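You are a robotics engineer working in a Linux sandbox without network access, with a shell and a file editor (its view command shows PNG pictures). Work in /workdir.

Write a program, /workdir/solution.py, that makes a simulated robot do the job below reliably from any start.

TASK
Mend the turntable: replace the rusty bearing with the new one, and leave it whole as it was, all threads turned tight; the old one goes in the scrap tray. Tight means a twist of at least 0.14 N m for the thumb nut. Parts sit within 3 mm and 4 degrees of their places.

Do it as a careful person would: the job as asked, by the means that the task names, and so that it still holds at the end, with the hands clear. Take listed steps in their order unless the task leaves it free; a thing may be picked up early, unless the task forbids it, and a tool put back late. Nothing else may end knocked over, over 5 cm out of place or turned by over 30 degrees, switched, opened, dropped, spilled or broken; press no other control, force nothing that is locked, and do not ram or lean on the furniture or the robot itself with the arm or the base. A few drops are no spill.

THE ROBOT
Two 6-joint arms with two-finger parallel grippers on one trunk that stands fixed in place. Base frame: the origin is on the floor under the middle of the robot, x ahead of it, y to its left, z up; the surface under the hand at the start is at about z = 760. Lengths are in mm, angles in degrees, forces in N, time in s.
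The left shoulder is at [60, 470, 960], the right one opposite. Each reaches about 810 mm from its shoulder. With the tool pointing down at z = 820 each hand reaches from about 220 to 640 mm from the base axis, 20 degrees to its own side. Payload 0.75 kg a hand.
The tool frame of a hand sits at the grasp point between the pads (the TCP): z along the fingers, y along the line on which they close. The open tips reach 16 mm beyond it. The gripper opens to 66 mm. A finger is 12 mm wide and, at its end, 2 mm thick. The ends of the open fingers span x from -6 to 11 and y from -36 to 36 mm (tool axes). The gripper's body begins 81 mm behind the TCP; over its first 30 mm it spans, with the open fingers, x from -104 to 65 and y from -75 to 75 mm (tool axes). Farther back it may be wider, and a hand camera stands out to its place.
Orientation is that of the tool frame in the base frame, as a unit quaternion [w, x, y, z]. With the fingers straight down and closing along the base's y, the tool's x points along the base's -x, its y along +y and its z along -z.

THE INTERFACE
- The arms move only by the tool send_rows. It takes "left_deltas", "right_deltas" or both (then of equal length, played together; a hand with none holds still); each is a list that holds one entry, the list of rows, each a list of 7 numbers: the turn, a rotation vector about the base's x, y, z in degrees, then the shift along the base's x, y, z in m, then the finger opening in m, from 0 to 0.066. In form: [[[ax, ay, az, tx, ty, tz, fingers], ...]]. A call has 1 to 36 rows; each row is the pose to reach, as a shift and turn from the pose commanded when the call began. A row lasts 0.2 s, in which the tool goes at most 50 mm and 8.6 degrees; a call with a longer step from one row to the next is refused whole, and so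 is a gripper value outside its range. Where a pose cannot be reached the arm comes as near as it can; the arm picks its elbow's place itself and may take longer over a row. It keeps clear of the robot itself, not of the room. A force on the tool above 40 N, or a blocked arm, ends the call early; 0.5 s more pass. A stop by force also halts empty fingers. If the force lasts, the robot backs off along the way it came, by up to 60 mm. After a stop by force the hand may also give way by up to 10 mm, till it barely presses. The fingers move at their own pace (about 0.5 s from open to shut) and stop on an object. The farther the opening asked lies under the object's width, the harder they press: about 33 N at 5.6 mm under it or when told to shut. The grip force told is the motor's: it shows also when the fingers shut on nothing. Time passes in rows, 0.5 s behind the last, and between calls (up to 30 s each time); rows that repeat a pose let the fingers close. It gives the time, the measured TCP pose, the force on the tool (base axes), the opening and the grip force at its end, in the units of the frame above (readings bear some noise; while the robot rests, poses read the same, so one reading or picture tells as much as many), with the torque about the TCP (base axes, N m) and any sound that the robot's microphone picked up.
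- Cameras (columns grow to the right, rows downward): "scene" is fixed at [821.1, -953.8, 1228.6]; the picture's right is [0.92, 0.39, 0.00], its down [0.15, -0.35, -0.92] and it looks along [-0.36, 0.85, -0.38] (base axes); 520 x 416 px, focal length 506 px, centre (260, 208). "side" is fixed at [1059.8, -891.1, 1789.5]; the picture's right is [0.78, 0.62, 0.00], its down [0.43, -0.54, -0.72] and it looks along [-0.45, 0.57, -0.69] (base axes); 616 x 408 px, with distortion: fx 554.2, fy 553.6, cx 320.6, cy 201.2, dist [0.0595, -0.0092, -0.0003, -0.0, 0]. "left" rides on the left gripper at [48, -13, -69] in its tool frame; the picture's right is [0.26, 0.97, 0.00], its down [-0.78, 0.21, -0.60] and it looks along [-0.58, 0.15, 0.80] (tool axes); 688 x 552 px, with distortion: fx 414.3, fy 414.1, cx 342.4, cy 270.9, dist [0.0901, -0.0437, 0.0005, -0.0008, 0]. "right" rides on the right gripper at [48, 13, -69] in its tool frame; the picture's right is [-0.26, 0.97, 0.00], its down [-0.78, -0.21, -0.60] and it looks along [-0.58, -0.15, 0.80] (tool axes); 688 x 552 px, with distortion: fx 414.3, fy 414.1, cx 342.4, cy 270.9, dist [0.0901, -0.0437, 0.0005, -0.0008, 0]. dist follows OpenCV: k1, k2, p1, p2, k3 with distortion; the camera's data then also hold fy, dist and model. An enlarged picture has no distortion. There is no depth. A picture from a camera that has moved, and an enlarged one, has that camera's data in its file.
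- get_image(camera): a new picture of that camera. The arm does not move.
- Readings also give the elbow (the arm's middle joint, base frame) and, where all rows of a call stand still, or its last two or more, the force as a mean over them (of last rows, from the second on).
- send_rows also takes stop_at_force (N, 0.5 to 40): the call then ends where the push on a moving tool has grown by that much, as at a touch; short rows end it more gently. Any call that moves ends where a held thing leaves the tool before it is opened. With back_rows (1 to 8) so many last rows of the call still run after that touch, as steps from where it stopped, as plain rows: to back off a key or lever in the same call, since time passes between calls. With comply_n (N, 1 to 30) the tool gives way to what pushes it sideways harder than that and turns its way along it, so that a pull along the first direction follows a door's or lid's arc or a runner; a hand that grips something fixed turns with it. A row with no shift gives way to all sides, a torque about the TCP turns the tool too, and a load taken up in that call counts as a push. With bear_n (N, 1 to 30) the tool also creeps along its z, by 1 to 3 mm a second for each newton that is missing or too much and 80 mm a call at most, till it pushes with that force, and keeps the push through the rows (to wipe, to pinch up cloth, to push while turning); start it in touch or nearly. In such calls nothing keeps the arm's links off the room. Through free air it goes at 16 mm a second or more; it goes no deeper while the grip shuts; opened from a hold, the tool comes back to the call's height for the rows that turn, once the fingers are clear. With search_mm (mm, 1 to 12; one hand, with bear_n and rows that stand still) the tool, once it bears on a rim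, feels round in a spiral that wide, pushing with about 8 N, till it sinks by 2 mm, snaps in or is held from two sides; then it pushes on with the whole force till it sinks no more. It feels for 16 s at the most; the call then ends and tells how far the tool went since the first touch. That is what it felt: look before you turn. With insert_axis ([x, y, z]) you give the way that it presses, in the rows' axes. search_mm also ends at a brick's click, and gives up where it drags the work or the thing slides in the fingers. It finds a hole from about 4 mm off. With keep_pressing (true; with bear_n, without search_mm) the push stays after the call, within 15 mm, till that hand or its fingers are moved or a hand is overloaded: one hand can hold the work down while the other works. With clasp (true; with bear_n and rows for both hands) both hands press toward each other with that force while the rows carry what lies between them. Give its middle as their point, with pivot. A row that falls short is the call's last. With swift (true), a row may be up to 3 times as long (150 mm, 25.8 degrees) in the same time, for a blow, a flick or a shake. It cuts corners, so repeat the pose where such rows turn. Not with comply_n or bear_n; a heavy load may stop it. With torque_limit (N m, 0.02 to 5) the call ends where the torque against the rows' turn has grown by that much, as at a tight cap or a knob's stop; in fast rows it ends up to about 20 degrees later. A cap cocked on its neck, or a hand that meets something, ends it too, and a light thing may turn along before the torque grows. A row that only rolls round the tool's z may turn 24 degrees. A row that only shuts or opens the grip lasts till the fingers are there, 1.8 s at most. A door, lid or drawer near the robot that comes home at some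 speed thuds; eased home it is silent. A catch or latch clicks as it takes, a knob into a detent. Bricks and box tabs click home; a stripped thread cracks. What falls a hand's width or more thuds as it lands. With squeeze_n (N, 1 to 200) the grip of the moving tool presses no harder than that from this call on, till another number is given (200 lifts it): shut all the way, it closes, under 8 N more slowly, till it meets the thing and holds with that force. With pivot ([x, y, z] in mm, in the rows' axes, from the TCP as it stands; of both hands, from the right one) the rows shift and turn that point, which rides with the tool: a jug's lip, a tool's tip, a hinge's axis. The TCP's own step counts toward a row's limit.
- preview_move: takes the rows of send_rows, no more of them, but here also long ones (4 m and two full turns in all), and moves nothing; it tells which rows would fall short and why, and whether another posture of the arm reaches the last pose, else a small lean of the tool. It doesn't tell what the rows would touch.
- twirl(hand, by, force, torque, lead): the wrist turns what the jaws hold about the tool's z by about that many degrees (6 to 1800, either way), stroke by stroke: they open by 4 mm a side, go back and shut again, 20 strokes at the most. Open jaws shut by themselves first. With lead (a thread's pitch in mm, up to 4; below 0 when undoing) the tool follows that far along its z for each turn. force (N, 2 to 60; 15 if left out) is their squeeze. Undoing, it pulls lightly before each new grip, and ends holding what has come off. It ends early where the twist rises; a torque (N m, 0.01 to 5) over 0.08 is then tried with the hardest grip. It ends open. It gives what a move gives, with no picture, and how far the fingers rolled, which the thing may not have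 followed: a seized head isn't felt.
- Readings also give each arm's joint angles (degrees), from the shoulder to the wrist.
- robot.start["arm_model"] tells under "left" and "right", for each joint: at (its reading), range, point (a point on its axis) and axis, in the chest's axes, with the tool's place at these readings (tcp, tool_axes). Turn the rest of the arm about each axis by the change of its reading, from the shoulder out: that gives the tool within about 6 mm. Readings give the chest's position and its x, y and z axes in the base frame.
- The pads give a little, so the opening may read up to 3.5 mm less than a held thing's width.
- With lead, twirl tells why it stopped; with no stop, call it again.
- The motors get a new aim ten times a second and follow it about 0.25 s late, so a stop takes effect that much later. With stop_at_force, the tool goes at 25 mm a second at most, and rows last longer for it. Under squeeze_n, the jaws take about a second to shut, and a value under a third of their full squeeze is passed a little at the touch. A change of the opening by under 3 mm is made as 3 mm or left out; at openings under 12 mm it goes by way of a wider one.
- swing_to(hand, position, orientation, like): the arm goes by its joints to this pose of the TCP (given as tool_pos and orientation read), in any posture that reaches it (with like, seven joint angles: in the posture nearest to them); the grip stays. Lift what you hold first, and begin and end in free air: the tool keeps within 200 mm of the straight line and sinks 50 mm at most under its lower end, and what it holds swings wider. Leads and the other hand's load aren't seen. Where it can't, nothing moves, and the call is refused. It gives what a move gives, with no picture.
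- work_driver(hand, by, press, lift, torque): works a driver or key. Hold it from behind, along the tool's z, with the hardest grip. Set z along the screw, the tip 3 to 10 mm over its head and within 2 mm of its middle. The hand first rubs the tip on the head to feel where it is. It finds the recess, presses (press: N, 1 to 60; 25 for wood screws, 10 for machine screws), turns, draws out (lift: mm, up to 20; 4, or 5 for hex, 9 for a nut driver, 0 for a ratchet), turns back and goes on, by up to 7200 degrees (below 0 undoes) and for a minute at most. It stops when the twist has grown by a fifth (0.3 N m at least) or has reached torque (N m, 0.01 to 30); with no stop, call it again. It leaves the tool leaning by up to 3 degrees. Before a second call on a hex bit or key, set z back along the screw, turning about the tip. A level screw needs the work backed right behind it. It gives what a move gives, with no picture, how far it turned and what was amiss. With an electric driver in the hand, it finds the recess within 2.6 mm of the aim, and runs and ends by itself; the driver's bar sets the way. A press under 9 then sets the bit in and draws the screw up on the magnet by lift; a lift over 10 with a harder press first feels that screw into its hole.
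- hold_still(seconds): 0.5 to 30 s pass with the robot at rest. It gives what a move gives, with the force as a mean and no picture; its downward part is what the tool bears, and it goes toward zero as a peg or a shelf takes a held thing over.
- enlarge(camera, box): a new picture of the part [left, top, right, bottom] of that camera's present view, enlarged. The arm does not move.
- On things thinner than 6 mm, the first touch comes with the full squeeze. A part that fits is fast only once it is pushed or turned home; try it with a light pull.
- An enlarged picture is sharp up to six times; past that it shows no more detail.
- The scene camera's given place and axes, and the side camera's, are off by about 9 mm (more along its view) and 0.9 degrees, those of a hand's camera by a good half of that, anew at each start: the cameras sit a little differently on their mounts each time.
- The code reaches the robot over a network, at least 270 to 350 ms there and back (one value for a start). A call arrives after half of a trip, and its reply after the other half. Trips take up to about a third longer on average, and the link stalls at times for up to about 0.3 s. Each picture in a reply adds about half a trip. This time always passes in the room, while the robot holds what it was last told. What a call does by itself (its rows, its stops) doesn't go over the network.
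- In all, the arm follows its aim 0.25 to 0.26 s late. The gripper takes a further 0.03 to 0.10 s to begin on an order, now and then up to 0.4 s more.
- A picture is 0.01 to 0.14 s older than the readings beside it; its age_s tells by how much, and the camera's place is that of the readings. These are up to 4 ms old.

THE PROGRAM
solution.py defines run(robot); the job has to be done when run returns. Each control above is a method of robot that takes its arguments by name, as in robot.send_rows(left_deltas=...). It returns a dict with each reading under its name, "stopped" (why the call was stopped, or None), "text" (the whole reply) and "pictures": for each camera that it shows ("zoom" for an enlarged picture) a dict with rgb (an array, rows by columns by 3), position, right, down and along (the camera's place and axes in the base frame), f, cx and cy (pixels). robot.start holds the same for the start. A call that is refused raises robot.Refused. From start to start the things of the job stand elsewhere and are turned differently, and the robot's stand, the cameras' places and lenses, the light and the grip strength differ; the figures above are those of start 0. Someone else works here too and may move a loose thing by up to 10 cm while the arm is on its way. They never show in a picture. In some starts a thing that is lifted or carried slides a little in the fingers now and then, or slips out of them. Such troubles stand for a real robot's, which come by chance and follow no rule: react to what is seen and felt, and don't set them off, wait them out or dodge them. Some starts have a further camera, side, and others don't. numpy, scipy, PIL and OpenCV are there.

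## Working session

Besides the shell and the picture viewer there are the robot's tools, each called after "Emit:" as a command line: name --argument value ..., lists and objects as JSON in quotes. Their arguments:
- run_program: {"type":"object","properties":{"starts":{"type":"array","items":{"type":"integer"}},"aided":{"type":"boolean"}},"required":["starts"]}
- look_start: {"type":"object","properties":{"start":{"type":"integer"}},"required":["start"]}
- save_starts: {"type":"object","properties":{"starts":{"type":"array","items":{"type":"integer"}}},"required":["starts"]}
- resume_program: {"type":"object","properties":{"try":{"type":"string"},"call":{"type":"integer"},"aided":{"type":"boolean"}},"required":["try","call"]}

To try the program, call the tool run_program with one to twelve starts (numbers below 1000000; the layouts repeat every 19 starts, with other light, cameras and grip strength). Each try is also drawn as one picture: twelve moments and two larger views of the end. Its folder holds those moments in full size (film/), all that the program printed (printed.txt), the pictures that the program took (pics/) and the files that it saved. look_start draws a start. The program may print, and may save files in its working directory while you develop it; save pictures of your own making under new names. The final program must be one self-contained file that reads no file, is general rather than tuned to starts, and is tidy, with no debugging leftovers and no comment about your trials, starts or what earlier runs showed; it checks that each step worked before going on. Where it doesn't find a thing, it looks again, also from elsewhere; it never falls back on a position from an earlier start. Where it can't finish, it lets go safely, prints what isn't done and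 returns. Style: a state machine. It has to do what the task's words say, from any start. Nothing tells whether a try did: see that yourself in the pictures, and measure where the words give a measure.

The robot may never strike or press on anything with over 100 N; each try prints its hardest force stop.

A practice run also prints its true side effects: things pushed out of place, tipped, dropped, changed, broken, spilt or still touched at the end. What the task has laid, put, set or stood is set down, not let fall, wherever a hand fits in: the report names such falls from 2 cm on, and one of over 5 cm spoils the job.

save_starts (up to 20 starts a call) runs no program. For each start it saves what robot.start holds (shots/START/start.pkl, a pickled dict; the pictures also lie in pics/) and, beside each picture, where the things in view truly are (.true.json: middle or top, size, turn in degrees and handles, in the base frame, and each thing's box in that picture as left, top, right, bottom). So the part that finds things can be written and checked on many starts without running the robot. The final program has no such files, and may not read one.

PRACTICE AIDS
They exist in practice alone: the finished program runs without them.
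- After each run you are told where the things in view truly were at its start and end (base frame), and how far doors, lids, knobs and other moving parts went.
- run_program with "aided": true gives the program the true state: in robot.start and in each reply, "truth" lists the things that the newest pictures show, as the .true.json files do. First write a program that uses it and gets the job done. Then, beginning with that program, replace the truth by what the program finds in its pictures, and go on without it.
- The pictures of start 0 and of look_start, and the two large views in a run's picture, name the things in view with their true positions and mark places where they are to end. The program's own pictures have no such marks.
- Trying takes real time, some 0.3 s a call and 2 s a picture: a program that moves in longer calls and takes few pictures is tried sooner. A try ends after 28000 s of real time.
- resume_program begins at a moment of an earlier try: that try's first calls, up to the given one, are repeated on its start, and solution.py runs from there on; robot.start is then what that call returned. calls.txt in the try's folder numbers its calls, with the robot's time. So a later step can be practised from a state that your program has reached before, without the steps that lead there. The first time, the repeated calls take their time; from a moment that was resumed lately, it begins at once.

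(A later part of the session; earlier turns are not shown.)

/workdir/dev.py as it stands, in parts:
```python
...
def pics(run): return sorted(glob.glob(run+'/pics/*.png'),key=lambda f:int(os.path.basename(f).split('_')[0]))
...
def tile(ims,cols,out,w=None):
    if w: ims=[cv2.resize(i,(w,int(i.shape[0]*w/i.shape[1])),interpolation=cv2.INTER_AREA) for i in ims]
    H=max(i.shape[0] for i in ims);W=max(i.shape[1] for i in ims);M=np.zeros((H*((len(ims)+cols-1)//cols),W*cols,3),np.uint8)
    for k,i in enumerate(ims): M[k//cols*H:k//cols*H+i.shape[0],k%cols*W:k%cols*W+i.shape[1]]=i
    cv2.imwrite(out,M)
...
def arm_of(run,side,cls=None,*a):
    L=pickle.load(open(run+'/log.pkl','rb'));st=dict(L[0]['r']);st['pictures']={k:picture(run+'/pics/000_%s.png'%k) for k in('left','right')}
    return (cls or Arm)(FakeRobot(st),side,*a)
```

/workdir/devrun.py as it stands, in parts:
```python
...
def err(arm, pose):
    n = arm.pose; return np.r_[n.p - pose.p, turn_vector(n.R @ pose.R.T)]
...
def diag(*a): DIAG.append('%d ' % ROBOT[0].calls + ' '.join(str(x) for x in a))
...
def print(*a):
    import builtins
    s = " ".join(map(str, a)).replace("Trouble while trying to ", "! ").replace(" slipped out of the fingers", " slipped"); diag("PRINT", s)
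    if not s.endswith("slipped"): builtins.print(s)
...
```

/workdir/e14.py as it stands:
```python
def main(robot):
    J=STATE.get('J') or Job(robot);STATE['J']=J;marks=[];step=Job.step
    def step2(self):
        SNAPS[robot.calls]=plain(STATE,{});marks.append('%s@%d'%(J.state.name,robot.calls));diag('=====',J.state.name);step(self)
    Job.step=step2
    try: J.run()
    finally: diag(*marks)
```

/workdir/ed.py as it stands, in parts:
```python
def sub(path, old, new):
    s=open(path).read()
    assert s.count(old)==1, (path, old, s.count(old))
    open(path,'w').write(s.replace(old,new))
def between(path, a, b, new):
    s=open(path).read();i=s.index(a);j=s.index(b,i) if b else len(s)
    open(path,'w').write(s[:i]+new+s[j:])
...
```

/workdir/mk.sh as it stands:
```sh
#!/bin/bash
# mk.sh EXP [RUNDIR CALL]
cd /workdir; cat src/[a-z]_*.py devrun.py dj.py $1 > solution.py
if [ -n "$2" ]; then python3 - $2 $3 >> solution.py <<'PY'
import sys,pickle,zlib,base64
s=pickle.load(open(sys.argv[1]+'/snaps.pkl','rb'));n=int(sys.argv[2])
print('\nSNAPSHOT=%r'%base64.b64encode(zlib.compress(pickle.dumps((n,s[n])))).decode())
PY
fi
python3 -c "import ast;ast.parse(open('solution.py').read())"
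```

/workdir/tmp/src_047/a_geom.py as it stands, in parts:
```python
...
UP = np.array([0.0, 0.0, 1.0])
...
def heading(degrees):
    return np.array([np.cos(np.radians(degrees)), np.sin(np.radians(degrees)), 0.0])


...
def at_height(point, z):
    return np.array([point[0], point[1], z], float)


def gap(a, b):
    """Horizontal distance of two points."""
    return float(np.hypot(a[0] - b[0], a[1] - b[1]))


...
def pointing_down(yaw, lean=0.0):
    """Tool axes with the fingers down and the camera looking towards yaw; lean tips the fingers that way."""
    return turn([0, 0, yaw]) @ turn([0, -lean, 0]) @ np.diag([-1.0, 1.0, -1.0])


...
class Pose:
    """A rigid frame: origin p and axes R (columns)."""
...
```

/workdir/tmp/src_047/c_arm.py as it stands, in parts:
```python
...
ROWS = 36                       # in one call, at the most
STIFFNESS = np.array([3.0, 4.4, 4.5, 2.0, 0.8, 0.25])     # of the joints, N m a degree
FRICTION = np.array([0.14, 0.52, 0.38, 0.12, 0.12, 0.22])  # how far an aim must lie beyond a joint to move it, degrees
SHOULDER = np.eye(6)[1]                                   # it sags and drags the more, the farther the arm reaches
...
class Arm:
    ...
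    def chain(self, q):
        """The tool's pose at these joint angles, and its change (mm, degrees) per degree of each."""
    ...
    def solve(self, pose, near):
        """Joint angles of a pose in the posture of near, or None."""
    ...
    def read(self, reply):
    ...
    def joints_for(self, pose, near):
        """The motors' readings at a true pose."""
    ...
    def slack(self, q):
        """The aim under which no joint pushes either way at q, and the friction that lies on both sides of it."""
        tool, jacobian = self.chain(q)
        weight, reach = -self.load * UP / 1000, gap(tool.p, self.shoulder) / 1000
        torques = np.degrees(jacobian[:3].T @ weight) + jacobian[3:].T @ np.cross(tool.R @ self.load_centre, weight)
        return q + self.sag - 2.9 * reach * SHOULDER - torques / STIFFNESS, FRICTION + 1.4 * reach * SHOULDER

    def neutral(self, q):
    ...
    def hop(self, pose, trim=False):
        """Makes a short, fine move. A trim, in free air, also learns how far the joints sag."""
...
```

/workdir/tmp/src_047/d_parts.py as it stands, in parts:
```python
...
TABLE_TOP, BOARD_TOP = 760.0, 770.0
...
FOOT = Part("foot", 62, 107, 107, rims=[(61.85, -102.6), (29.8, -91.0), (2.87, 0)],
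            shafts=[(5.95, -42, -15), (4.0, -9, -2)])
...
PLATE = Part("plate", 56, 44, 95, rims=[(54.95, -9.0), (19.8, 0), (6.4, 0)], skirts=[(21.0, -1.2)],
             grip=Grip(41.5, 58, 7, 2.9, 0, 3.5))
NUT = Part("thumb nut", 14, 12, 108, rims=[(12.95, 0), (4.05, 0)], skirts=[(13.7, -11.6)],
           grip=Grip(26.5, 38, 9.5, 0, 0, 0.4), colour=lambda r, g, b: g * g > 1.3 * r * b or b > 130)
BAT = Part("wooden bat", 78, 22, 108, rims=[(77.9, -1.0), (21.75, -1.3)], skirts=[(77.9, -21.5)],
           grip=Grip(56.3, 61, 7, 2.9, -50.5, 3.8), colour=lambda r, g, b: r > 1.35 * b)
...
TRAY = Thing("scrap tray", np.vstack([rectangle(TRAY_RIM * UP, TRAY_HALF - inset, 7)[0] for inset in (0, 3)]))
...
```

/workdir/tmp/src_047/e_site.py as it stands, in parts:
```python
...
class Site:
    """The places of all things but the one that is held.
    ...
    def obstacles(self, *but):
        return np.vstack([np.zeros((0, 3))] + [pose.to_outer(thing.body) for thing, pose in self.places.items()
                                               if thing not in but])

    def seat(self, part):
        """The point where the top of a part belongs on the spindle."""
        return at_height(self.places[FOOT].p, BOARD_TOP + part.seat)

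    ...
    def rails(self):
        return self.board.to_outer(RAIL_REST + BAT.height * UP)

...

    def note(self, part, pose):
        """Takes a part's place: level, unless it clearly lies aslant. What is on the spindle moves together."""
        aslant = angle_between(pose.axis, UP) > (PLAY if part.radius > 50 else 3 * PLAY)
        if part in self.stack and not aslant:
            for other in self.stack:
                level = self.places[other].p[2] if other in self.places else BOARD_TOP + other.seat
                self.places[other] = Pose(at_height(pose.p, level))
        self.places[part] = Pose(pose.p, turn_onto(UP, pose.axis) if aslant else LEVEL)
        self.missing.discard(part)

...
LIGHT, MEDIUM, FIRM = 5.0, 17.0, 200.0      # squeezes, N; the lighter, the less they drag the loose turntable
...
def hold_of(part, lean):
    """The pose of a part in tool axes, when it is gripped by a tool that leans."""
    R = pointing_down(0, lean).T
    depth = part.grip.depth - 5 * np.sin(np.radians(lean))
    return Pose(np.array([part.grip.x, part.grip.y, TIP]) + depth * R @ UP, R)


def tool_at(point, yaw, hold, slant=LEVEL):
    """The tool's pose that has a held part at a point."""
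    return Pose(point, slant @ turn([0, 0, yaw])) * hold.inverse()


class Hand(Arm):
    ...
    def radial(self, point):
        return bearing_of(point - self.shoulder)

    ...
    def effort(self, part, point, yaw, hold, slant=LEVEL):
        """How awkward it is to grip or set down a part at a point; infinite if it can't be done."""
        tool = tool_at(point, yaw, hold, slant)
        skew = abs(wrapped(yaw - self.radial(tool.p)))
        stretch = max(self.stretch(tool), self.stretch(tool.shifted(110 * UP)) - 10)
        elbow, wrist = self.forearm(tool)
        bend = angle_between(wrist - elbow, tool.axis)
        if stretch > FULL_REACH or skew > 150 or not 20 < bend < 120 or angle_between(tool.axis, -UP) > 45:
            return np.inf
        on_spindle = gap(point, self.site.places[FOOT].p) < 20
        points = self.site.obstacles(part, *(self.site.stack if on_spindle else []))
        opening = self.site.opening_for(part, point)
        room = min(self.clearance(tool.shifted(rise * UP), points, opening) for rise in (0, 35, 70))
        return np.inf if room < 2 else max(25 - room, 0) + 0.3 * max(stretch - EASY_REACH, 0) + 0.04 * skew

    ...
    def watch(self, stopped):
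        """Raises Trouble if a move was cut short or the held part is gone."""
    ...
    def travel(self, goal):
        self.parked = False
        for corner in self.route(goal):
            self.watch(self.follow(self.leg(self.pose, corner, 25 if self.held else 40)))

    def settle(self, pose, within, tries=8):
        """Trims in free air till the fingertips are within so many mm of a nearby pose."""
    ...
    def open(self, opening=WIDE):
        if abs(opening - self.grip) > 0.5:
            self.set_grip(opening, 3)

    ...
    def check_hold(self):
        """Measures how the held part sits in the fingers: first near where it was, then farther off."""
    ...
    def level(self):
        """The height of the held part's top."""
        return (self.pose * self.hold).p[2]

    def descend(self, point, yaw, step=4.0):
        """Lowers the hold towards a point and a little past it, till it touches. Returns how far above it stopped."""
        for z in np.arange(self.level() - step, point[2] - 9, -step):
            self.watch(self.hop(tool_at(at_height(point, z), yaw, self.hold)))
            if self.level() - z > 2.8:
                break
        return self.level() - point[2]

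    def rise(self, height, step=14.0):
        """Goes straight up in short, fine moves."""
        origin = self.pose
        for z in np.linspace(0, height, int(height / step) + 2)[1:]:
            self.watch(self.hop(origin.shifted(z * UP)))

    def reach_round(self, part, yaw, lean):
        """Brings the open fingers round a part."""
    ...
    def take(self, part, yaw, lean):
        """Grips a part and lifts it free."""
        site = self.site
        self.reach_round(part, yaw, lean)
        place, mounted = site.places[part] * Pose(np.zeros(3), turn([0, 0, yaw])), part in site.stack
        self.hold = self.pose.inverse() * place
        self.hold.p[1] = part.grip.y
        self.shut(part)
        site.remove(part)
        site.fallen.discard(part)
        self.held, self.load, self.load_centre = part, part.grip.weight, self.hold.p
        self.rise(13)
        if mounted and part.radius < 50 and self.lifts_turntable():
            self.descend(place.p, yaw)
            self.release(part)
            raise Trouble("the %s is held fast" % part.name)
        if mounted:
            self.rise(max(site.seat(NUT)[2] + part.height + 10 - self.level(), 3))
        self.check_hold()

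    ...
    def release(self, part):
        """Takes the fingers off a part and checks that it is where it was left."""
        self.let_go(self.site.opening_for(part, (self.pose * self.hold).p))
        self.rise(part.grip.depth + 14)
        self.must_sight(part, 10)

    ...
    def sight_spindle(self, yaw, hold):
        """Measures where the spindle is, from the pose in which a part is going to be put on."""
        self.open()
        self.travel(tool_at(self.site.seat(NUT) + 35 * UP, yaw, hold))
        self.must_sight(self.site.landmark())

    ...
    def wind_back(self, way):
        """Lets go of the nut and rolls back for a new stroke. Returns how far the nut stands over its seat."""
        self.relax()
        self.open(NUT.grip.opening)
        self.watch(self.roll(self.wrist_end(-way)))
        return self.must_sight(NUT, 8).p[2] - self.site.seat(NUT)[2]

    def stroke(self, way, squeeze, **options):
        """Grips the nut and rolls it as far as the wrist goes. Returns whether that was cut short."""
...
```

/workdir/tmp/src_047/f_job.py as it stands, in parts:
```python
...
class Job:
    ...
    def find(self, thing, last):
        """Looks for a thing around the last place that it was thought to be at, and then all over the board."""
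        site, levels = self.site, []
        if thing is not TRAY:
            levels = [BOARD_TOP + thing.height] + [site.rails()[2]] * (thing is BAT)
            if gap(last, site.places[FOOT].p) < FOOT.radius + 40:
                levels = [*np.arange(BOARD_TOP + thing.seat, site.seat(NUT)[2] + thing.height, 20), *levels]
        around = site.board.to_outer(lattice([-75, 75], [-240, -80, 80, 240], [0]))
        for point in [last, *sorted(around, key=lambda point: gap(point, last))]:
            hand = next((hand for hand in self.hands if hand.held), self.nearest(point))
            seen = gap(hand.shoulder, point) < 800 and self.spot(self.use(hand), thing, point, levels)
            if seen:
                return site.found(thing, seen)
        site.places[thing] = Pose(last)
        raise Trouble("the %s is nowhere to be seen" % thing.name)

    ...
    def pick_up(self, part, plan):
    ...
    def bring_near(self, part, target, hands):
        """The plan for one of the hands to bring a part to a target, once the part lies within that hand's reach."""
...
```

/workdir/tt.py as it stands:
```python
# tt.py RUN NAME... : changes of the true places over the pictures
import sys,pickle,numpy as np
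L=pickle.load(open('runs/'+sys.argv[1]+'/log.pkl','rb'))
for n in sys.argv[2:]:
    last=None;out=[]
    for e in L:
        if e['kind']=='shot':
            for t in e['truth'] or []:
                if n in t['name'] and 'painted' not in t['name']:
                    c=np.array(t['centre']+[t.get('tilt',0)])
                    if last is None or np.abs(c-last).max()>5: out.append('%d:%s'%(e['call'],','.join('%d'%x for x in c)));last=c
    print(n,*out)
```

```bash
cd /workdir && cat dev.py | head -60; cat > an25.py <<'EOF'
import sys,pickle,numpy as np
from dev import *
np.set_printoptions(suppress=True,precision=2,linewidth=200,floatmode='fixed',sign='+')
class R: pass
allr={}
for run in sys.argv[1:]:
    L=pickle.load(open(run+'/log.pkl','rb'))
    S=[e for e in L if e['kind']=='swing' and e['side']=='left']
    out={}
    for e in S:
        dq=e['q']-e['q0'];lead=e['aims'][0]-e['q'];load=round(e['load'],1)
        Fz=e['r']['left_contact_force'][2]
        for j in range(5):
            if abs(dq[j])>0.15: out.setdefault((load if load>1 else 0,j,int(np.sign(dq[j]))),[]).append(lead[j])
    s=run[-8:]
    for load in (0,3.5,3.8):
        s+=' |%.1f'%load
        for j in (1,2,4):
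            a,b=out.get((load,j,1),[np.nan]),out.get((load,j,-1),[np.nan])
            s+=' %+.2f~%.2f'%((np.median(a)+np.median(b))/2,(np.median(a)-np.median(b))/2)
    print(s)
EOF
python3 an25.py runs/047_* 2>&1 | tail -14
```

```text
import glob,pickle,json,os
for f in sorted(glob.glob('/workdir/src/[a-f]_*.py')): exec(compile(open(f).read(),f,'exec'))
np.set_printoptions(suppress=True,precision=2,linewidth=200)
def picture(f):
    p=json.load(open(f[:-4]+'.json'));p['rgb']=cv2.imread(f)[...,::-1].copy();return p
def pics(run): return sorted(glob.glob(run+'/pics/*.png'),key=lambda f:int(os.path.basename(f).split('_')[0]))
def loadrun(run):
    L=pickle.load(open(run+'/log.pkl','rb'));P=[e for e in L if e['kind']=='pic'];F=[f for f in pics(run) if '/000_' not in f]
    for e,f in zip(P,F): e['file']=f;e['view']=View(picture(f))
    return L,P
def draw(view,ptsets,out=None,gamma=0.8,scale=1):
    im=(255*(view.rgb[...,::-1]/255)**gamma).astype(np.uint8).copy();im[view.hidden>0]//=2
    im=cv2.resize(im,None,fx=scale,fy=scale,interpolation=cv2.INTER_CUBIC)
    for k,P in enumerate(ptsets):
        for u in (view.pixels(P)+0.5)*scale-0.5: cv2.circle(im,(int(u[0]*16),int(u[1]*16)),14,[(0,255,0),(255,0,255),(255,255,0)][k%3],-1,cv2.LINE_AA,4)
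    if out: cv2.imwrite(out,im)
    return im
def tile(ims,cols,out,w=None):
    if w: ims=[cv2.resize(i,(w,int(i.shape[0]*w/i.shape[1])),interpolation=cv2.INTER_AREA) for i in ims]
    H=max(i.shape[0] for i in ims);W=max(i.shape[1] for i in ims);M=np.zeros((H*((len(ims)+cols-1)//cols),W*cols,3),np.uint8)
    for k,i in enumerate(ims): M[k//cols*H:k//cols*H+i.shape[0],k%cols*W:k%cols*W+i.shape[1]]=i
    cv2.imwrite(out,M)
def views_of(run,test=lambda e:True):
    L,P=loadrun(run);out=[]
    for e in P:
        v=e['view'];v.pose=Pose(*e['cam']);v.mount=Pose(*e['mount']);v.opening=e['w'];v.e=e
        if test(e):
            for h in finger_hulls(e['w']): v.hide(v.mount.to_inner(h))
            out.append(v)
    T={t['name']:t for t in L[0]['r'].get('truth') or []}
    return out,T
class FakeRobot:
    def __init__(s,start): s.start=start
def arm_of(run,side,cls=None,*a):
    L=pickle.load(open(run+'/log.pkl','rb'));st=dict(L[0]['r']);st['pictures']={k:picture(run+'/pics/000_%s.png'%k) for k in('left','right')}
    return (cls or Arm)(FakeRobot(st),side,*a)
start101 |0.0 -1.53~1.17 -0.31~0.44 -0.09~0.24 |3.5 -1.91~1.37 -0.61~0.39 +0.18~0.12 |3.8 -1.73~1.13 -0.42~0.44 -0.06~0.21
start102 |0.0 -1.45~1.25 -0.30~0.29 +0.00~0.08 |3.5 +nan~nan +nan~nan +nan~nan |3.8 -1.78~1.40 -0.58~0.36 -0.03~0.19
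start103 |0.0 -1.52~1.26 -0.38~0.41 -0.02~0.21 |3.5 -1.98~1.40 -0.57~0.46 -0.09~0.21 |3.8 -1.90~1.44 -0.44~0.42 -0.12~0.11
start104 |0.0 -1.45~1.20 -0.40~0.46 -0.05~0.21 |3.5 -1.88~1.24 -0.56~0.59 +0.01~0.40 |3.8 -1.93~1.39 -0.49~0.46 +0.08~0.19
_start92 |0.0 -1.37~1.07 -0.34~0.45 -0.01~0.33 |3.5 -1.81~1.20 -0.41~0.53 -0.06~0.37 |3.8 -1.85~1.27 -0.49~0.35 +0.06~0.18
_start93 |0.0 -1.57~1.28 -0.33~0.32 -0.05~0.24 |3.5 -2.01~1.46 -0.59~0.37 +0.11~0.32 |3.8 -1.84~1.34 -0.59~0.42 +0.05~0.27
_start94 |0.0 -1.46~1.12 -0.24~0.32 -0.15~0.17 |3.5 -1.78~1.28 -0.57~0.31 +0.10~0.14 |3.8 -1.91~1.34 -0.26~0.30 -0.17~0.09
_start95 |0.0 -1.58~1.19 -0.29~0.48 -0.12~0.26 |3.5 -1.99~1.37 -0.58~0.47 +0.06~0.20 |3.8 -1.78~1.28 -0.51~0.44 -0.04~0.13
_start96 |0.0 -1.47~1.28 -0.29~0.36 -0.06~0.28 |3.5 -1.75~1.34 -0.58~0.42 +0.12~0.28 |3.8 -1.80~1.45 -0.45~0.45 +0.04~0.28
_start97 |0.0 -1.49~1.26 -0.37~0.35 -0.06~0.18 |3.5 -1.86~1.32 -0.56~0.50 +0.09~0.36 |3.8 -1.99~1.31 -0.50~0.41 +0.04~0.27
_start98 |0.0 -1.52~1.22 -0.38~0.37 -0.00~0.23 |3.5 -1.80~1.34 -0.73~0.48 +0.29~0.34 |3.8 -1.83~1.36 -0.54~0.27 +0.02~0.09
_start99 |0.0 -1.40~1.12 -0.31~0.36 -0.00~0.17 |3.5 -1.79~1.28 -0.55~0.41 +0.08~0.16 |3.8 -1.83~1.33 -0.48~0.30 -0.13~0.20
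```

```bash
cd /workdir && cat > an25.py <<'EOF'
import sys,pickle,numpy as np,re
from dev import *
np.set_printoptions(suppress=True,precision=2,linewidth=200,floatmode='fixed',sign='+')
out={}
for run in sys.argv[1:]:
    L=pickle.load(open(run+'/log.pkl','rb'));arm=arm_of(run,'left')
    S={e['call']:e for e in L if e['kind']=='swing' and e['side']=='left'}
    lines=open(run+'/diag.txt').read().splitlines();rows=[]
    for i,l in enumerate(lines):
        m=re.match(r'(\d+)\s+HOP left \[(.*?)\] err \[(.*?)\]',l)
        if m and int(m[1]) in S:
            e=S[int(m[1])];err=np.array(m[3].split(),float);t,J=arm.chain(e['q']);dq=np.linalg.solve(J,err)
            dz=np.array(m[2].split(),float)[2]-(e['pose'][0][2]-(t.p[2]-arm.chain(e['q0'])[0].p[2]))
            last=any('descend' in x for x in lines[i+1:i+2])
            if not last and abs(dz)>2.5:
                out.setdefault((round(e['load'],1),'up' if dz>0 else 'dn'),[]).append(np.r_[err[:3],dq[:5],np.sign(e['q']-dq-e['q0'])[[1,2,4]]])
for k in sorted(out):
    a=np.array(out[k]);print(k,len(a),'mean',a.mean(0)[:8],'sd',a.std(0)[:8],'way',a.mean(0)[8:])
EOF
python3 an25.py runs/047_* runs/036_* 2>&1 | tail -14
```

```text
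(0.0, 'dn') 730 mean [+0.02 +0.07 +0.61 -0.01 -0.06 -0.02 -0.01 +0.06] sd [+0.39 +0.38 +1.08 +0.04 +0.12 +0.14 +0.10 +0.18] way [+0.99 +0.92 -1.00]
(0.0, 'up') 479 mean [+0.17 -0.16 -0.04 +0.00 -0.02 +0.05 +0.00 -0.13] sd [+0.48 +0.48 +1.00 +0.02 +0.14 +0.18 +0.11 +0.19] way [-1.00 -1.00 +1.00]
(0.4, 'dn') 100 mean [+0.01 +0.11 +0.37 -0.01 -0.06 -0.01 -0.00 +0.10] sd [+0.48 +0.49 +1.12 +0.07 +0.14 +0.17 +0.16 +0.25] way [+0.96 +0.90 -1.00]
(0.4, 'up') 72 mean [+0.16 -0.14 -0.53 +0.00 +0.07 +0.01 +0.00 -0.10] sd [+0.44 +0.38 +0.78 +0.03 +0.11 +0.17 +0.09 +0.18] way [-1.00 -1.00 +1.00]
(0.5, 'dn') 461 mean [-0.08 +0.10 +0.22 -0.01 -0.01 -0.04 +0.02 +0.11] sd [+0.34 +0.46 +0.61 +0.04 +0.09 +0.14 +0.16 +0.20] way [+1.00 +0.90 -1.00]
(0.5, 'up') 164 mean [+0.05 -0.07 -0.40 -0.01 -0.01 +0.10 +0.01 -0.18] sd [+0.37 +0.44 +1.30 +0.03 +0.17 +0.21 +0.10 +0.20] way [-1.00 -1.00 +1.00]
(3.5, 'dn') 404 mean [+0.19 -0.26 +0.83 -0.01 -0.10 -0.00 +0.02 -0.05] sd [+0.26 +0.34 +0.68 +0.03 +0.10 +0.16 +0.08 +0.18] way [+0.98 +1.00 -1.00]
(3.5, 'up') 152 mean [+0.14 -0.20 -1.38 +0.01 +0.11 +0.10 -0.01 -0.23] sd [+0.35 +0.32 +0.79 +0.03 +0.12 +0.18 +0.06 +0.18] way [-0.99 -1.00 +1.00]
(3.8, 'dn') 233 mean [+0.26 -0.26 +1.60 +0.00 -0.13 -0.09 -0.00 +0.08] sd [+0.54 +0.50 +0.63 +0.03 +0.10 +0.18 +0.09 +0.21] way [+0.97 +0.99 -1.00]
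(3.8, 'up') 128 mean [+0.31 -0.35 -0.16 -0.00 +0.05 -0.05 +0.01 -0.08] sd [+0.47 +0.53 +0.89 +0.02 +0.13 +0.19 +0.08 +0.21] way [-0.98 -0.98 +1.00]
```

```bash
cd /workdir && cat > /tmp/p1.py <<'EOF'
from ed import *
sub(C,'''        return q + self.sag - 2.9 * reach * SHOULDER - torques / STIFFNESS, FRICTION + 1.4 * reach * SHOULDER
''','''        return (q + self.sag - 2.9 * reach * SHOULDER - torques / STIFFNESS,
                FRICTION + (1.4 + 0.06 * self.load) * reach * SHOULDER)
''')
sub(E,'''        points = self.site.obstacles(part, *(self.site.stack if on_spindle else []))
''','''        points = self.site.obstacles(part, *(self.site.stack if on_spindle else []))
        points = points[(points - point) @ slant[:, 2] > 3 - part.height]
''')
between(E,'    def descend(self','    def rise(self','''    def descend(self, point, yaw, step=4.0):
        """Lowers the hold towards a point and a little past it, till it touches. Returns how far above it stopped.

        A heavy part makes the hand stray, so each move allows for what the ones before have missed.
        """
        stray = np.zeros(3)
        for z in np.arange(self.level() - step, point[2] - 9, -step):
            self.watch(self.hop(tool_at(at_height(point, z) - stray, yaw, self.hold)))
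            miss = (self.pose * self.hold).p - at_height(point, z)
            if miss[2] > 2.8 + 0.1 * self.load:
                break
            stray = np.clip(stray + 0.1 * self.load * miss, -1.5, 1.5)
        return self.level() - point[2]

''')
sub(E,'''    def note(self, part, pose):
''','''    def levels(self, part, point):
        """The heights at which the top of a part may be that has gone missing near a point."""
        levels = [BOARD_TOP + part.height]
        if gap(point, self.places[FOOT].p) < FOOT.radius + 40:
            levels = [*np.arange(BOARD_TOP + part.seat, self.seat(NUT)[2] + part.height, 20), *levels]
        if part is BAT:
            return levels + [self.rails()[2]]
        return levels + [self.places[under].p[2] + under.rims[0][1] + part.height for under in (PLATE, BAT)
                         if part in self.fallen and under is not part
                         and gap(point, self.places[under].p) < under.radius + 70]

    def note(self, part, pose):
''')
between(F,'''        site, levels = self.site, []
''','''        around = site.board''','''        site = self.site
        levels = [] if thing is TRAY else site.levels(thing, last)
''')
EOF
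cat ed.py; PYTHONPATH=. python3 /tmp/p1.py && grep -n "levels" src/*.py | head -20; ./mk.sh e14.py runs/047_start102 184
```

```text
def sub(path, old, new):
    s=open(path).read()
    assert s.count(old)==1, (path, old, s.count(old))
    open(path,'w').write(s.replace(old,new))
def between(path, a, b, new):
    s=open(path).read();i=s.index(a);j=s.index(b,i) if b else len(s)
    open(path,'w').write(s[:i]+new+s[j:])
A,B,C,D,E,F=['/workdir/src/'+n for n in ('a_geom.py','b_view.py','c_arm.py','d_parts.py','e_site.py','f_job.py')]
src/e_site.py:60:    def levels(self, part, point):
src/e_site.py:62:        levels = [BOARD_TOP + part.height]
src/e_site.py:64:            levels = [*np.arange(BOARD_TOP + part.seat, self.seat(NUT)[2] + part.height, 20), *levels]
src/e_site.py:66:            return levels + [self.rails()[2]]
src/e_site.py:67:        return levels + [self.places[under].p[2] + under.rims[0][1] + part.height for under in (PLATE, BAT)
src/f_job.py:83:    def spot(self, hand, thing, point, levels):
src/f_job.py:89:        ways = [(level, 170, [LEVEL]) for level in levels]
src/f_job.py:91:            ways += [(level + 8, 90, SLANTS) for level in levels]
src/f_job.py:105:        levels = [] if thing is TRAY else site.levels(thing, last)
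src/f_job.py:109:            seen = gap(hand.shoulder, point) < 800 and self.spot(self.use(hand), thing, point, levels)
```

Emit:
resume_program --try "047_start102" --call 184 --aided true

```text
start 102: the program ran to its end; ended at 1188 s after 695 calls; force stops 0; side effects: none; picture: runs/048_start102/film.png
truly, at the start (base frame, mm): turntable foot middle [372.0, 39.0, 824.0], turned -84.0 degrees; new bearing middle [494.0, -50.0, 776.0], turned -99.0 degrees; turntable plate middle [372.0, 39.0, 843.0], turned -84.0 degrees; wooden bat middle [372.0, 39.0, 867.0], turned -84.0 degrees; thumb nut middle [372.0, 39.0, 872.0], turned -84.0 degrees; rusty bearing middle [372.0, 39.0, 816.0], turned -84.0 degrees; whirler scrap top [476.0, -158.0, 774.0], turned -90.0 degrees; scrap tray middle [476.0, -158.0, 783.0], turned -90.0 degrees; repair board middle [418.0, 68.0, 778.0], turned -90.0 degrees; phone middle [659.0, 283.0, 765.0], turned -126.0 degrees; painted plate middle [699.0, -18.0, 771.0], turned -90.0 degrees; turntable leaflet middle [385.0, -535.0, 893.0], turned -87.0 degrees
truly, at the end (base frame, mm): turntable foot middle [372.0, 39.0, 824.0], turned -83.0 degrees; new bearing middle [373.0, 38.0, 816.0], turned -131.0 degrees; turntable plate middle [373.0, 38.0, 843.0], turned -91.0 degrees; wooden bat middle [468.0, 285.0, 806.0], turned -84.0 degrees; thumb nut middle [306.0, 307.0, 776.0], turned 177.0 degrees; rusty bearing middle [477.0, -157.0, 780.0], turned -67.0 degrees; whirler scrap top [477.0, -157.0, 774.0], turned -90.0 degrees; turntable leaflet middle [385.0, -535.0, 893.0], turned -87.0 degrees
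! put the thumb nut back: the thumb nut doesn't go onto the spindle
! put the thumb nut back: the thumb nut doesn't go onto the spindle
! put the thumb nut back: the thumb nut doesn't go onto the spindle
! put the thumb nut back: the thumb nut doesn't go onto the spindle
! put the thumb nut back: the thumb nut doesn't go onto the spindle
! put the thumb nut back: the thumb nut doesn't go onto the spindle
! put the thumb nut back: the thumb nut doesn't go onto the spindle
! put the thumb nut back: the thumb nut doesn't go onto the spindle
Not done: put the thumb nut back; tighten the thumb nut; put the bat back; check the work and clear the hands.
```

```bash
cd /workdir
tail -1 runs/048_start102/diag.txt; python3 tt.py 048_start102 nut | cut -c1-600; grep -E "=====|descend|hold thumb" runs/048_start102/diag.txt | sed 's/array//g' | awk '/NUT_ON/{f=1} f' | head -40 | cut -c1-170
```

```text
879 NUT_OFF@184 PLATE_OFF@217 PLATE_OFF@227 OLD_OFF@267 NEW_ON@327 PLATE_ON@409 NUT_ON@485 NUT_ON@517 NUT_ON@564 NUT_ON@613 NUT_ON@661 NUT_ON@711 NUT_ON@761 NUT_ON@808
nut 190:351,76,862,180 203:351,76,875,180 207:305,308,805,179 217:306,307,776,180 499:307,307,790,180 502:372,39,895,180 522:306,307,807,179 532:308,306,776,180 546:309,305,790,180 549:373,38,897,180 569:307,307,806,179 579:308,306,776,180 594:309,305,789,180 597:372,38,896,179 618:307,307,806,180 628:308,306,776,180 643:309,305,790,180 646:373,39,897,180 666:306,307,806,179 676:307,306,776,180 691:309,304,790,180 694:372,39,896,180 716:307,307,806,179 726:308,307,776,180 741:308,306,790,180 744:374,39,895,177 766:306,308,805,179 776:308,306,776,180 790:310,305,790,180 793:373,38,896,180 813:3
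485 ===== NUT_ON
499 hold thumb nut [0.35 0.01 6.36] ax [ 0.32 -0.14] world ax [-0.45  0.31] d [3.63 7.3  0.3 ] true (([307., 307., 796.]), 180) w 26.8
502 hold thumb nut [0.34 0.02 6.37] ax [ 0.64 -0.32] world ax [-0.35  0.37] d [11.06  7.09 -1.33] true (([372.,  39., 902.]), 180) w 26.8
507 descend left -7.520554895694659
510 hold thumb nut [0.32 0.03 6.41] ax [ 0.7  -0.52] world ax [-0.07  0.03] d [10.14  6.88 -1.04] true (([373.,  39., 901.]), 179) w 26.8
515 descend left -5.3059252045645735
517 ===== NUT_ON
522 hold thumb nut [ 0.4  -0.03  6.22] ax [ 0.23 -0.09] world ax [0.8  0.13] d [4.16 7.14 0.39] true (([306., 307., 813.]), 179) w 26.8
527 descend left -0.07047890239300614
546 hold thumb nut [ 0.56 -0.02  6.65] ax [ 0.24 -0.32] world ax [-0.6   0.26] d [3.29 7.86 0.11] true (([309., 305., 796.]), 180) w 26.8
549 hold thumb nut [ 0.66 -0.08  6.41] ax [ 0.41 -0.01] world ax [0.16 0.7 ] d [10.57  7.39 -0.18] true (([373.,  38., 903.]), 180) w 26.8
554 descend left -5.0165402869643
557 hold thumb nut [ 0.58 -0.04  6.56] ax [ 0.45 -0.29] world ax [-0.13  0.05] d [10.16  7.16 -1.27] true (([373.,  38., 902.]), 180) w 26.8
562 descend left -5.491967534396736
564 ===== NUT_ON
569 hold thumb nut [ 0.52 -0.04  6.69] ax [ 0.49 -0.05] world ax [0.3  0.39] d [ 3.63  7.79 -0.1 ] true (([307., 307., 812.]), 179) w 26.8
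574 descend left 0.13750069178354352
594 hold thumb nut [0.45 0.01 6.26] ax [ 0.38 -0.3 ] world ax [-0.54  0.32] d [3.69 7.92 0.65] true (([309., 305., 795.]), 180) w 26.8
597 hold thumb nut [ 0.45 -0.01  6.25] ax [ 0.59 -0.15] world ax [0.07 0.6 ] d [10.99  7.63 -0.6 ] true (([372.,  38., 902.]), 179) w 26.8
602 descend left -6.2424652955843385
605 hold thumb nut [ 0.56 -0.03  6.05] ax [ 0.33 -0.25] world ax [ 0.06 -0.04] d [10.35  7.16 -0.55] true (([373.,  38., 902.]), 179) w 26.8
611 descend left -7.161179703772177
613 ===== NUT_ON
618 hold thumb nut [ 0.56 -0.04  6.08] ax [0.3  0.03] world ax [0.34 0.33] d [ 4.1   7.   -0.06] true (([307., 307., 812.]), 180) w 26.8
623 descend left -0.4560679072524181
643 hold thumb nut [0.35 0.01 7.03] ax [ 0.44 -0.13] world ax [-0.57  0.5 ] d [3.43 7.64 0.63] true (([309., 305., 796.]), 180) w 26.8
646 hold thumb nut [0.3  0.03 7.1 ] ax [ 0.85 -0.28] world ax [-0.5   0.47] d [10.6   7.11 -0.57] true (([373.,  39., 903.]), 180) w 26.8
651 descend left -6.935506566716299
654 hold thumb nut [0.36 0.01 7.01] ax [ 0.69 -0.27] world ax [ 0.36 -0.21] d [10.44  7.62 -0.62] true (([373.,  38., 901.]), 179) w 26.8
659 descend left -6.359251631764778
661 ===== NUT_ON
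666 hold thumb nut [ 0.4  -0.04  6.92] ax [0.48 0.22] world ax [0.38 0.33] d [4.32 7.25 0.11] true (([306., 307., 812.]), 179) w 26.8
671 descend left -0.012761373314333468
691 hold thumb nut [ 0.51 -0.01  6.24] ax [-0.   -0.31] world ax [-0.51  0.12] d [3.38 7.85 0.78] true (([309., 304., 796.]), 180) w 26.8
694 hold thumb nut [ 0.53 -0.03  6.18] ax [ 0.27 -0.45] world ax [-0.08  0.19] d [10.97  7.1  -0.58] true (([372.,  39., 902.]), 180) w 26.8
699 descend left -5.945385171061844
702 hold thumb nut [0.3  0.03 6.56] ax [ 0.7  -0.53] world ax [-0.4   0.38] d [10.99  7.72 -1.01] true (([372.,  38., 900.]), 180) w 26.8
709 descend left -7.793723582211442
711 ===== NUT_ON
716 hold thumb nut [ 0.52 -0.04  6.29] ax [ 0.17 -0.05] world ax [0.75 0.11] d [ 3.71  7.7  -0.16] true (([307., 307., 812.]), 179) w 26.3
```

```bash
cd /workdir && cat > fl.py <<'EOF'
import glob,pickle,numpy as np,re,os
for run in sorted(glob.glob('runs/0[2-9]*')):
    if not os.path.exists(run+'/log.pkl') or not os.path.exists(run+'/diag.txt'): continue
    try: L=pickle.load(open(run+'/log.pkl','rb'))
    except Exception: continue
    d=open(run+'/diag.txt').read()
    ev=[(int(m[1]),m[2]) for m in re.finditer(r'^(\d+) PRINT .*the (thumb nut|new bearing|rusty bearing|plate|wooden bat) slipped',d,re.M)]
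    out=[]
    for c,n in ev:
        t=next((t for e in L if e['kind']=='shot' and e['call']>c for t in e['truth'] or [] if t['name'].endswith(n) and 'painted' not in t['name']),None)
        out.append('%s@%d:%s'%(n[:3],c,t and t.get('tilt')))
    if out: print(run[5:],'inj' if 'DROP' in d else 'NAT',*out)
EOF
python3 fl.py
```

```text
044_start86 inj woo@62:11 pla@206:0 pla@345:0 woo@538:0
044_start87 inj woo@66:0 pla@238:0 pla@416:0 woo@616:53
044_start88 inj woo@66:0 pla@218:0 pla@380:18 woo@575:0
044_start89 inj woo@63:52 pla@214:0 pla@360:0
044_start90 inj woo@64:0 pla@207:0 rus@291:0 woo@572:0
044_start91 inj woo@65:0 pla@200:0 pla@375:0 woo@559:0
047_start101 NAT woo@61:0
047_start102 NAT thu@184:180
047_start94 NAT new@306:0
047_start97 NAT thu@416:0
047_start98 NAT rus@225:0 rus@284:0
048_start102 NAT pla@227:0
```

```bash
cd /workdir && grep -E "sight left thumb" runs/048_start102/diag.txt | head -8 | cut -c1-140; cat > /tmp/c.py <<'EOF'
import sys;sys.path.insert(0,'/workdir')
from dev import *
ims=[]
for run,calls in (('runs/047_start102',[169,173,183]),('runs/048_start102',[217,499,510])):
    L=pickle.load(open(run+'/log.pkl','rb'));S=[e for e in L if e['kind']=='shot'];F=pics(run)[-len(S):]
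    for e,f in zip(S,F):
        if e['call'] in calls:
            im=cv2.imread(f);b=[t for t in e['truth'] if t['name']=='thumb nut'][0]['box'];cx,cy=int((b[0]+b[2])/2),int((b[1]+b[3])/2)
            ims.append(cv2.resize(im[max(cy-90,0):cy+90,cx-90:cx+90],(400,400),interpolation=cv2.INTER_CUBIC))
tile(ims,3,'tmp/m.png')
EOF
python3 /tmp/c.py
```

```text
195 sight left thumb nut [360.73  81.43 866.9 ] ax [-0.1  -0.06] d [ 9.73  5.43 -1.1 ] true (array([351.,  76., 868.]), 180)
197 sight left thumb nut [360.24  82.72 868.75] ax [-0.76  0.03] d [9.24 6.72 0.75] true (array([351.,  76., 868.]), 180)
217 sight left thumb nut [309.96 313.85 783.53] ax [0.34 0.58] d [3.96 6.85 1.53] true (array([306., 307., 782.]), 180)
490 sight left thumb nut [310.03 314.34 781.47] ax [ 0.37 -0.61] d [ 4.03  7.34 -0.53] true (array([306., 307., 782.]), 180)
492 sight left thumb nut [309.77 314.71 783.03] ax [0.29 0.61] d [3.77 7.71 1.03] true (array([306., 307., 782.]), 180)
532 sight left thumb nut [311.2  313.94 782.94] ax [0.38 0.51] d [3.2  7.94 0.94] true (array([308., 306., 782.]), 180)
538 sight left thumb nut [311.61 313.49 781.45] ax [0.12 0.03] d [ 3.61  7.49 -0.55] true (array([308., 306., 782.]), 180)
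540 sight left thumb nut [311.15 313.88 782.8 ] ax [0.19 0.41] d [3.15 7.88 0.8 ] true (array([308., 306., 782.]), 180)Traceback (most recent call last):
  File "/tmp/c.py", line 8, in <module>
    im=cv2.imread(f);b=[t for t in e['truth'] if t['name']=='thumb nut'][0]['box'];cx,cy=int((b[0]+b[2])/2),int((b[1]+b[3])/2)
                       ~~~~~~~~~~~~~~~~~~~~~~~~~~~~~~~~~~~~~~~~~~~~~~~~~~~~^^^^^^^
KeyError: 'box'
```

View /workdir/tmp/m.png

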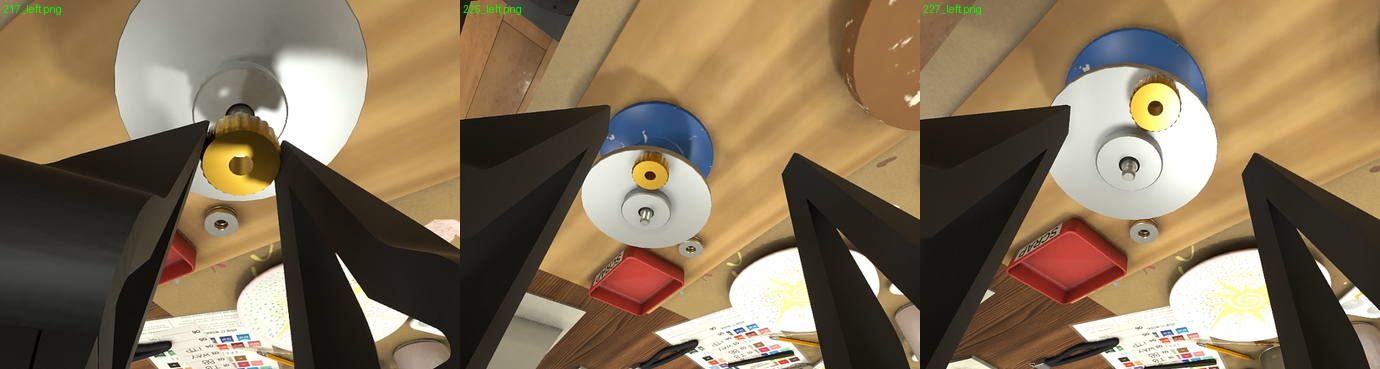

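```bash
cd /workdir && ls runs | sed 's/_start.*//' | uniq -c | tr '\n' ' '; echo; grep -l -E "slipped" runs/*/printed.txt | wc -l; for r in runs/0[234]*; do [ -f $r/printed.txt ] && grep -q slipped $r/printed.txt && echo $r $(grep -c DROP $r/printed.txt) $(grep -o -E "the [a-z ]+ slipped" $r/printed.txt | sed 's/ slipped//; s/.*the //' | cut -c1-3); done; python3 - <<'EOF'
import glob,pickle,os
for run in sorted(glob.glob('runs/0[2-9]*')):
    if not os.path.exists(run+'/log.pkl'): continue
    L=pickle.load(open(run+'/log.pkl','rb'));seen={}
    for e in L:
        if e['kind']=='shot':
            for t in e['truth'] or []:
                if t.get('tilt',0)>60 and ('nut' in t['name'] or 'bearing' in t['name'] or 'bat' in t['name'] or 'turntable plate'==t['name']): seen.setdefault(t['name'],(e['call'],t['tilt']))
    if seen: print(run,seen)
EOF
cat > /tmp/c.py <<'EOF'
import sys;sys.path.insert(0,'/workdir')
from dev import *
ims=[]
for run,calls in (('runs/047_start102',[169,173,183]),('runs/048_start102',[217,499,510])):
    L=pickle.load(open(run+'/log.pkl','rb'));S=[e for e in L if e['kind']=='shot'];F=pics(run)[-len(S):]
    for e,f in zip(S,F):
        if e['call'] in calls:
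            im=cv2.imread(f);cx,cy=360,200
            ims.append(cv2.resize(im[cy-130:cy+130,cx-130:cx+130],(400,400),interpolation=cv2.INTER_CUBIC))
tile(ims,3,'tmp/m.png')
EOF
python3 /tmp/c.py
```

```text
      1 002       1 003       1 004       3 005       1 006       1 007       1 008       1 009       1 010       1 011       2 012       1 013       1 014       1 015       1 016      10 018       1 019       1 020       1 021       1 022       1 023       1 024       4 025       1 026       6 027       1 028       1 029       1 030       8 031       1 033      11 034       1 035      12 036       2 037       1 038       1 039      12 040       1 041       1 042       1 043       6 044       1 045       1 046      12 047       1 048 
9
runs/027_start10 0 new
runs/031_start34 0 thu
runs/034_start47 0 pla thu
runs/036_start64 0 rus
runs/037_start70 2 thu rus new new thu
runs/037_start71 4 thu rus new pla
runs/040_start75 0 rus
runs/040_start83 0 pla
runs/042_start75 5 rus new pla pla woo
runs/034_start43 {'thumb nut': (141, 90)}
runs/037_start70 {'rusty bearing': (283, 180)}
runs/047_start102 {'thumb nut': (190, 180)}
runs/048_start102 {'thumb nut': (190, 180)}
```

View /workdir/tmp/m.png

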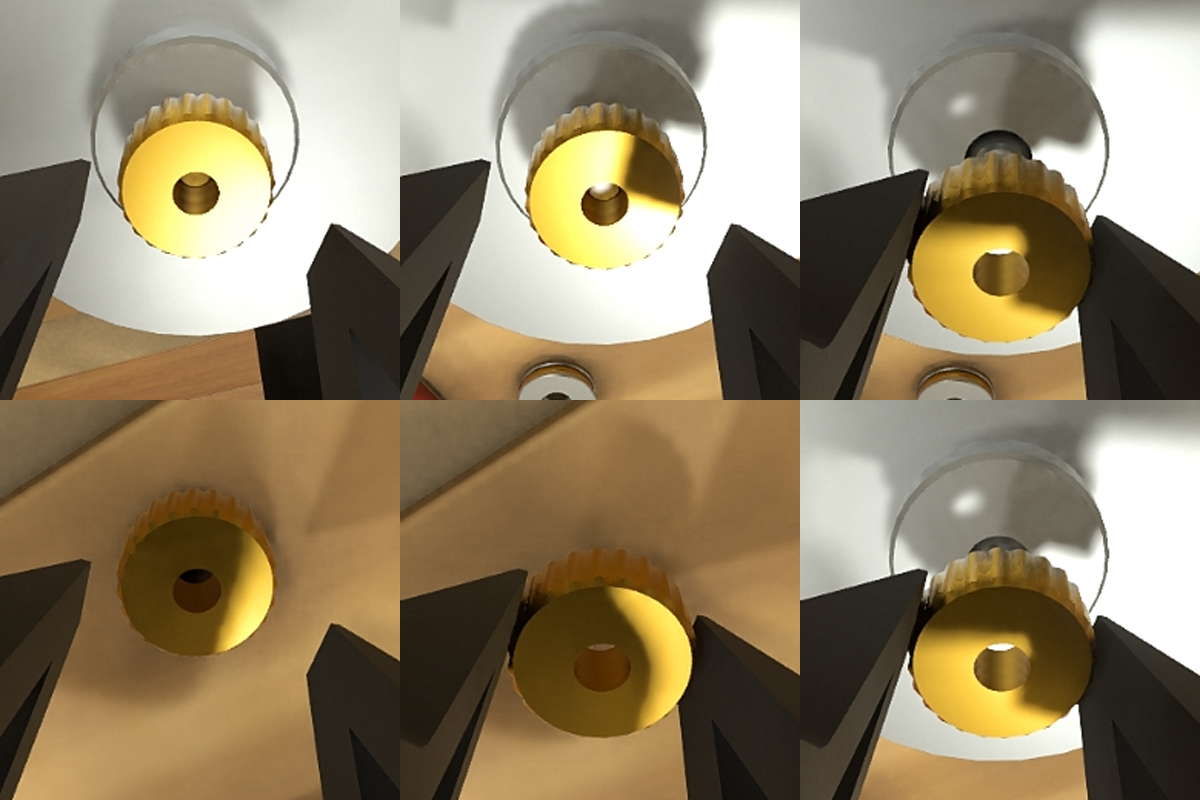

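```bash
cd /workdir && head -3 runs/048_start102/calls.txt | cut -c1-200; sed -n '183,188p' runs/048_start102/calls.txt | cut -c1-120; tail -2 runs/048_start102/calls.txt | cut -c1-120; cat > e23.py <<'EOF'
def main(robot):
    J=STATE['J'];h=J.main;site=J.site
    plan=J.bring_near(NUT,site.seat(NUT),[h]);h.sight_spindle(plan.end_yaw,hold_of(NUT,plan.lean));J.pick_up(NUT,plan)
    yaw=plan.end_yaw;entry=site.seat(NUT)+16*UP
    h.travel(tool_at(entry+8*UP,yaw,h.hold));h.check_hold();h.settle(tool_at(entry,yaw,h.hold),0.9)
    print(h.descend(site.seat(NUT),yaw));h.release(NUT)
    h.reach_round(NUT,h.radial(site.seat(NUT)),0)
    for way in (-1,-1,-1,1,1,-1,-1):
        z=h.wind_back(way);s=h.stroke(way,MEDIUM,rows=ROWS,torque_limit=0.06);print(way,'%.1f'%z,s,h.moment[2])
EOF
./mk.sh e23.py runs/048_start102 485
```

```text
1 1.0 s swing_to
2 2.3 s send_rows
3 3.5 s swing_to
183 298.7 s get_image
184 301.1 s send_rows
185 302.2 s swing_to
186 304.0 s send_rows
187 305.1 s swing_to
188 307.0 s send_rows
878 1186.7 s send_rows
879 1187.8 s swing_to
```

Emit:
resume_program --try "048_start102" --call 485 --aided true

```text
start 102: the program ran to its end; ended at 893 s after 96 calls; force stops 0; side effects: whirler nut is still touched; picture: runs/049_start102/film.png
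truly, at the start (base frame, mm): turntable foot middle [372.0, 39.0, 824.0], turned -84.0 degrees; new bearing middle [494.0, -50.0, 776.0], turned -99.0 degrees; turntable plate middle [372.0, 39.0, 843.0], turned -84.0 degrees; wooden bat middle [372.0, 39.0, 867.0], turned -84.0 degrees; thumb nut middle [372.0, 39.0, 872.0], turned -84.0 degrees; rusty bearing middle [372.0, 39.0, 816.0], turned -84.0 degrees; whirler scrap top [476.0, -158.0, 774.0], turned -90.0 degrees; scrap tray middle [476.0, -158.0, 783.0], turned -90.0 degrees; repair board middle [418.0, 68.0, 778.0], turned -90.0 degrees; phone middle [659.0, 283.0, 765.0], turned -126.0 degrees; painted plate middle [699.0, -18.0, 771.0], turned -90.0 degrees; turntable leaflet middle [385.0, -535.0, 893.0], turned -87.0 degrees
truly, at the end (base frame, mm): turntable foot middle [372.0, 39.0, 824.0], turned -83.0 degrees; new bearing middle [372.0, 39.0, 816.0], turned -133.0 degrees; turntable plate middle [372.0, 39.0, 843.0], turned -97.0 degrees; wooden bat middle [468.0, 286.0, 806.0], turned -84.0 degrees; thumb nut middle [371.0, 40.0, 872.0], turned -67.0 degrees; rusty bearing middle [477.0, -156.0, 780.0], turned -67.0 degrees; whirler scrap top [477.0, -157.0, 774.0], turned -90.0 degrees; repair board middle [418.0, 68.0, 778.0], turned -91.0 degrees; scrap tray middle [477.0, -157.0, 783.0], turned -90.0 degrees; painted plate middle [699.0, -18.0, 771.0], turned -90.0 degrees; phone middle [659.0, 283.0, 765.0], turned -126.0 degrees; turntable leaflet middle [385.0, -535.0, 893.0], turned -87.0 degrees
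-0.7425243185869022
-1 -0.7 False 0.1
-1 -0.3 False 0.07
-1 -0.5 False 0.1
1 -0.6 False -0.04
1 -0.5 False -0.1
-1 -0.4 False 0.03
-1 -0.2 False 0.06
```

```bash
cd /workdir
cp -r src tmp/src_049; python3 - <<'EOF'
import sys;sys.path.insert(0,'/workdir')
from dev import *
site=Site();h=arm_of('runs/047_start102','left',Hand,site)
print(h.limits,h.shoulder)
for d in (250,300,350,400,450,500):
    p=h.shoulder+d*heading(-35);p[2]=784
    s='%d '%d
    for lean in (-35,-25,0,25,45,50):
        T=Pose(p,pointing_down(-35,lean))
        try:
            q=h.joints_for(T,np.array([h.q[0]*0+35*np.sign(h.q[0]),20,80,0,80,0.]));s+='|%d: J2 %d J3 %d J5 %d '%(lean,q[1],q[2],q[4])
        except Trouble: s+='|%d: no '%lean
    print(s)
EOF
```

```text
[[-175.  175.]
 [-104.   70.]
 [   2.  178.]
 [-175.  175.]
 [-105.  126.]
 [-175.  175.]] [ 60.  470.  959.9]
250 |-35: J2 28 J3 117 J5 69 |-25: J2 22 J3 124 J5 58 |0: J2 9 J3 142 J5 28 |25: J2 4 J3 159 J5 -9 |45: J2 20 J3 169 J5 -54 |50: J2 28 J3 170 J5 -68 
300 |-35: J2 34 J3 104 J5 75 |-25: J2 28 J3 112 J5 64 |0: J2 14 J3 131 J5 33 |25: J2 9 J3 149 J5 -4 |45: J2 18 J3 160 J5 -43 |50: J2 23 J3 161 J5 -55 
350 |-35: J2 40 J3 91 J5 83 |-25: J2 34 J3 99 J5 71 |0: J2 21 J3 120 J5 38 |25: J2 14 J3 139 J5 1 |45: J2 20 J3 150 J5 -35 |50: J2 23 J3 152 J5 -45 
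400 |-35: J2 48 J3 74 J5 91 |-25: J2 41 J3 85 J5 78 |0: J2 27 J3 108 J5 44 |25: J2 20 J3 128 J5 6 |45: J2 23 J3 140 J5 -28 |50: J2 25 J3 142 J5 -37 
450 |-35: J2 59 J3 53 J5 102 |-25: J2 50 J3 67 J5 87 |0: J2 34 J3 95 J5 50 |25: J2 25 J3 116 J5 12 |45: J2 26 J3 129 J5 -21 |50: J2 28 J3 131 J5 -30 
500 |-35: no |-25: J2 63 J3 41 J5 100 |0: J2 42 J3 79 J5 58 |25: J2 31 J3 104 J5 18 |45: J2 31 J3 118 J5 -14 |50: J2 32 J3 120 J5 -23 
```

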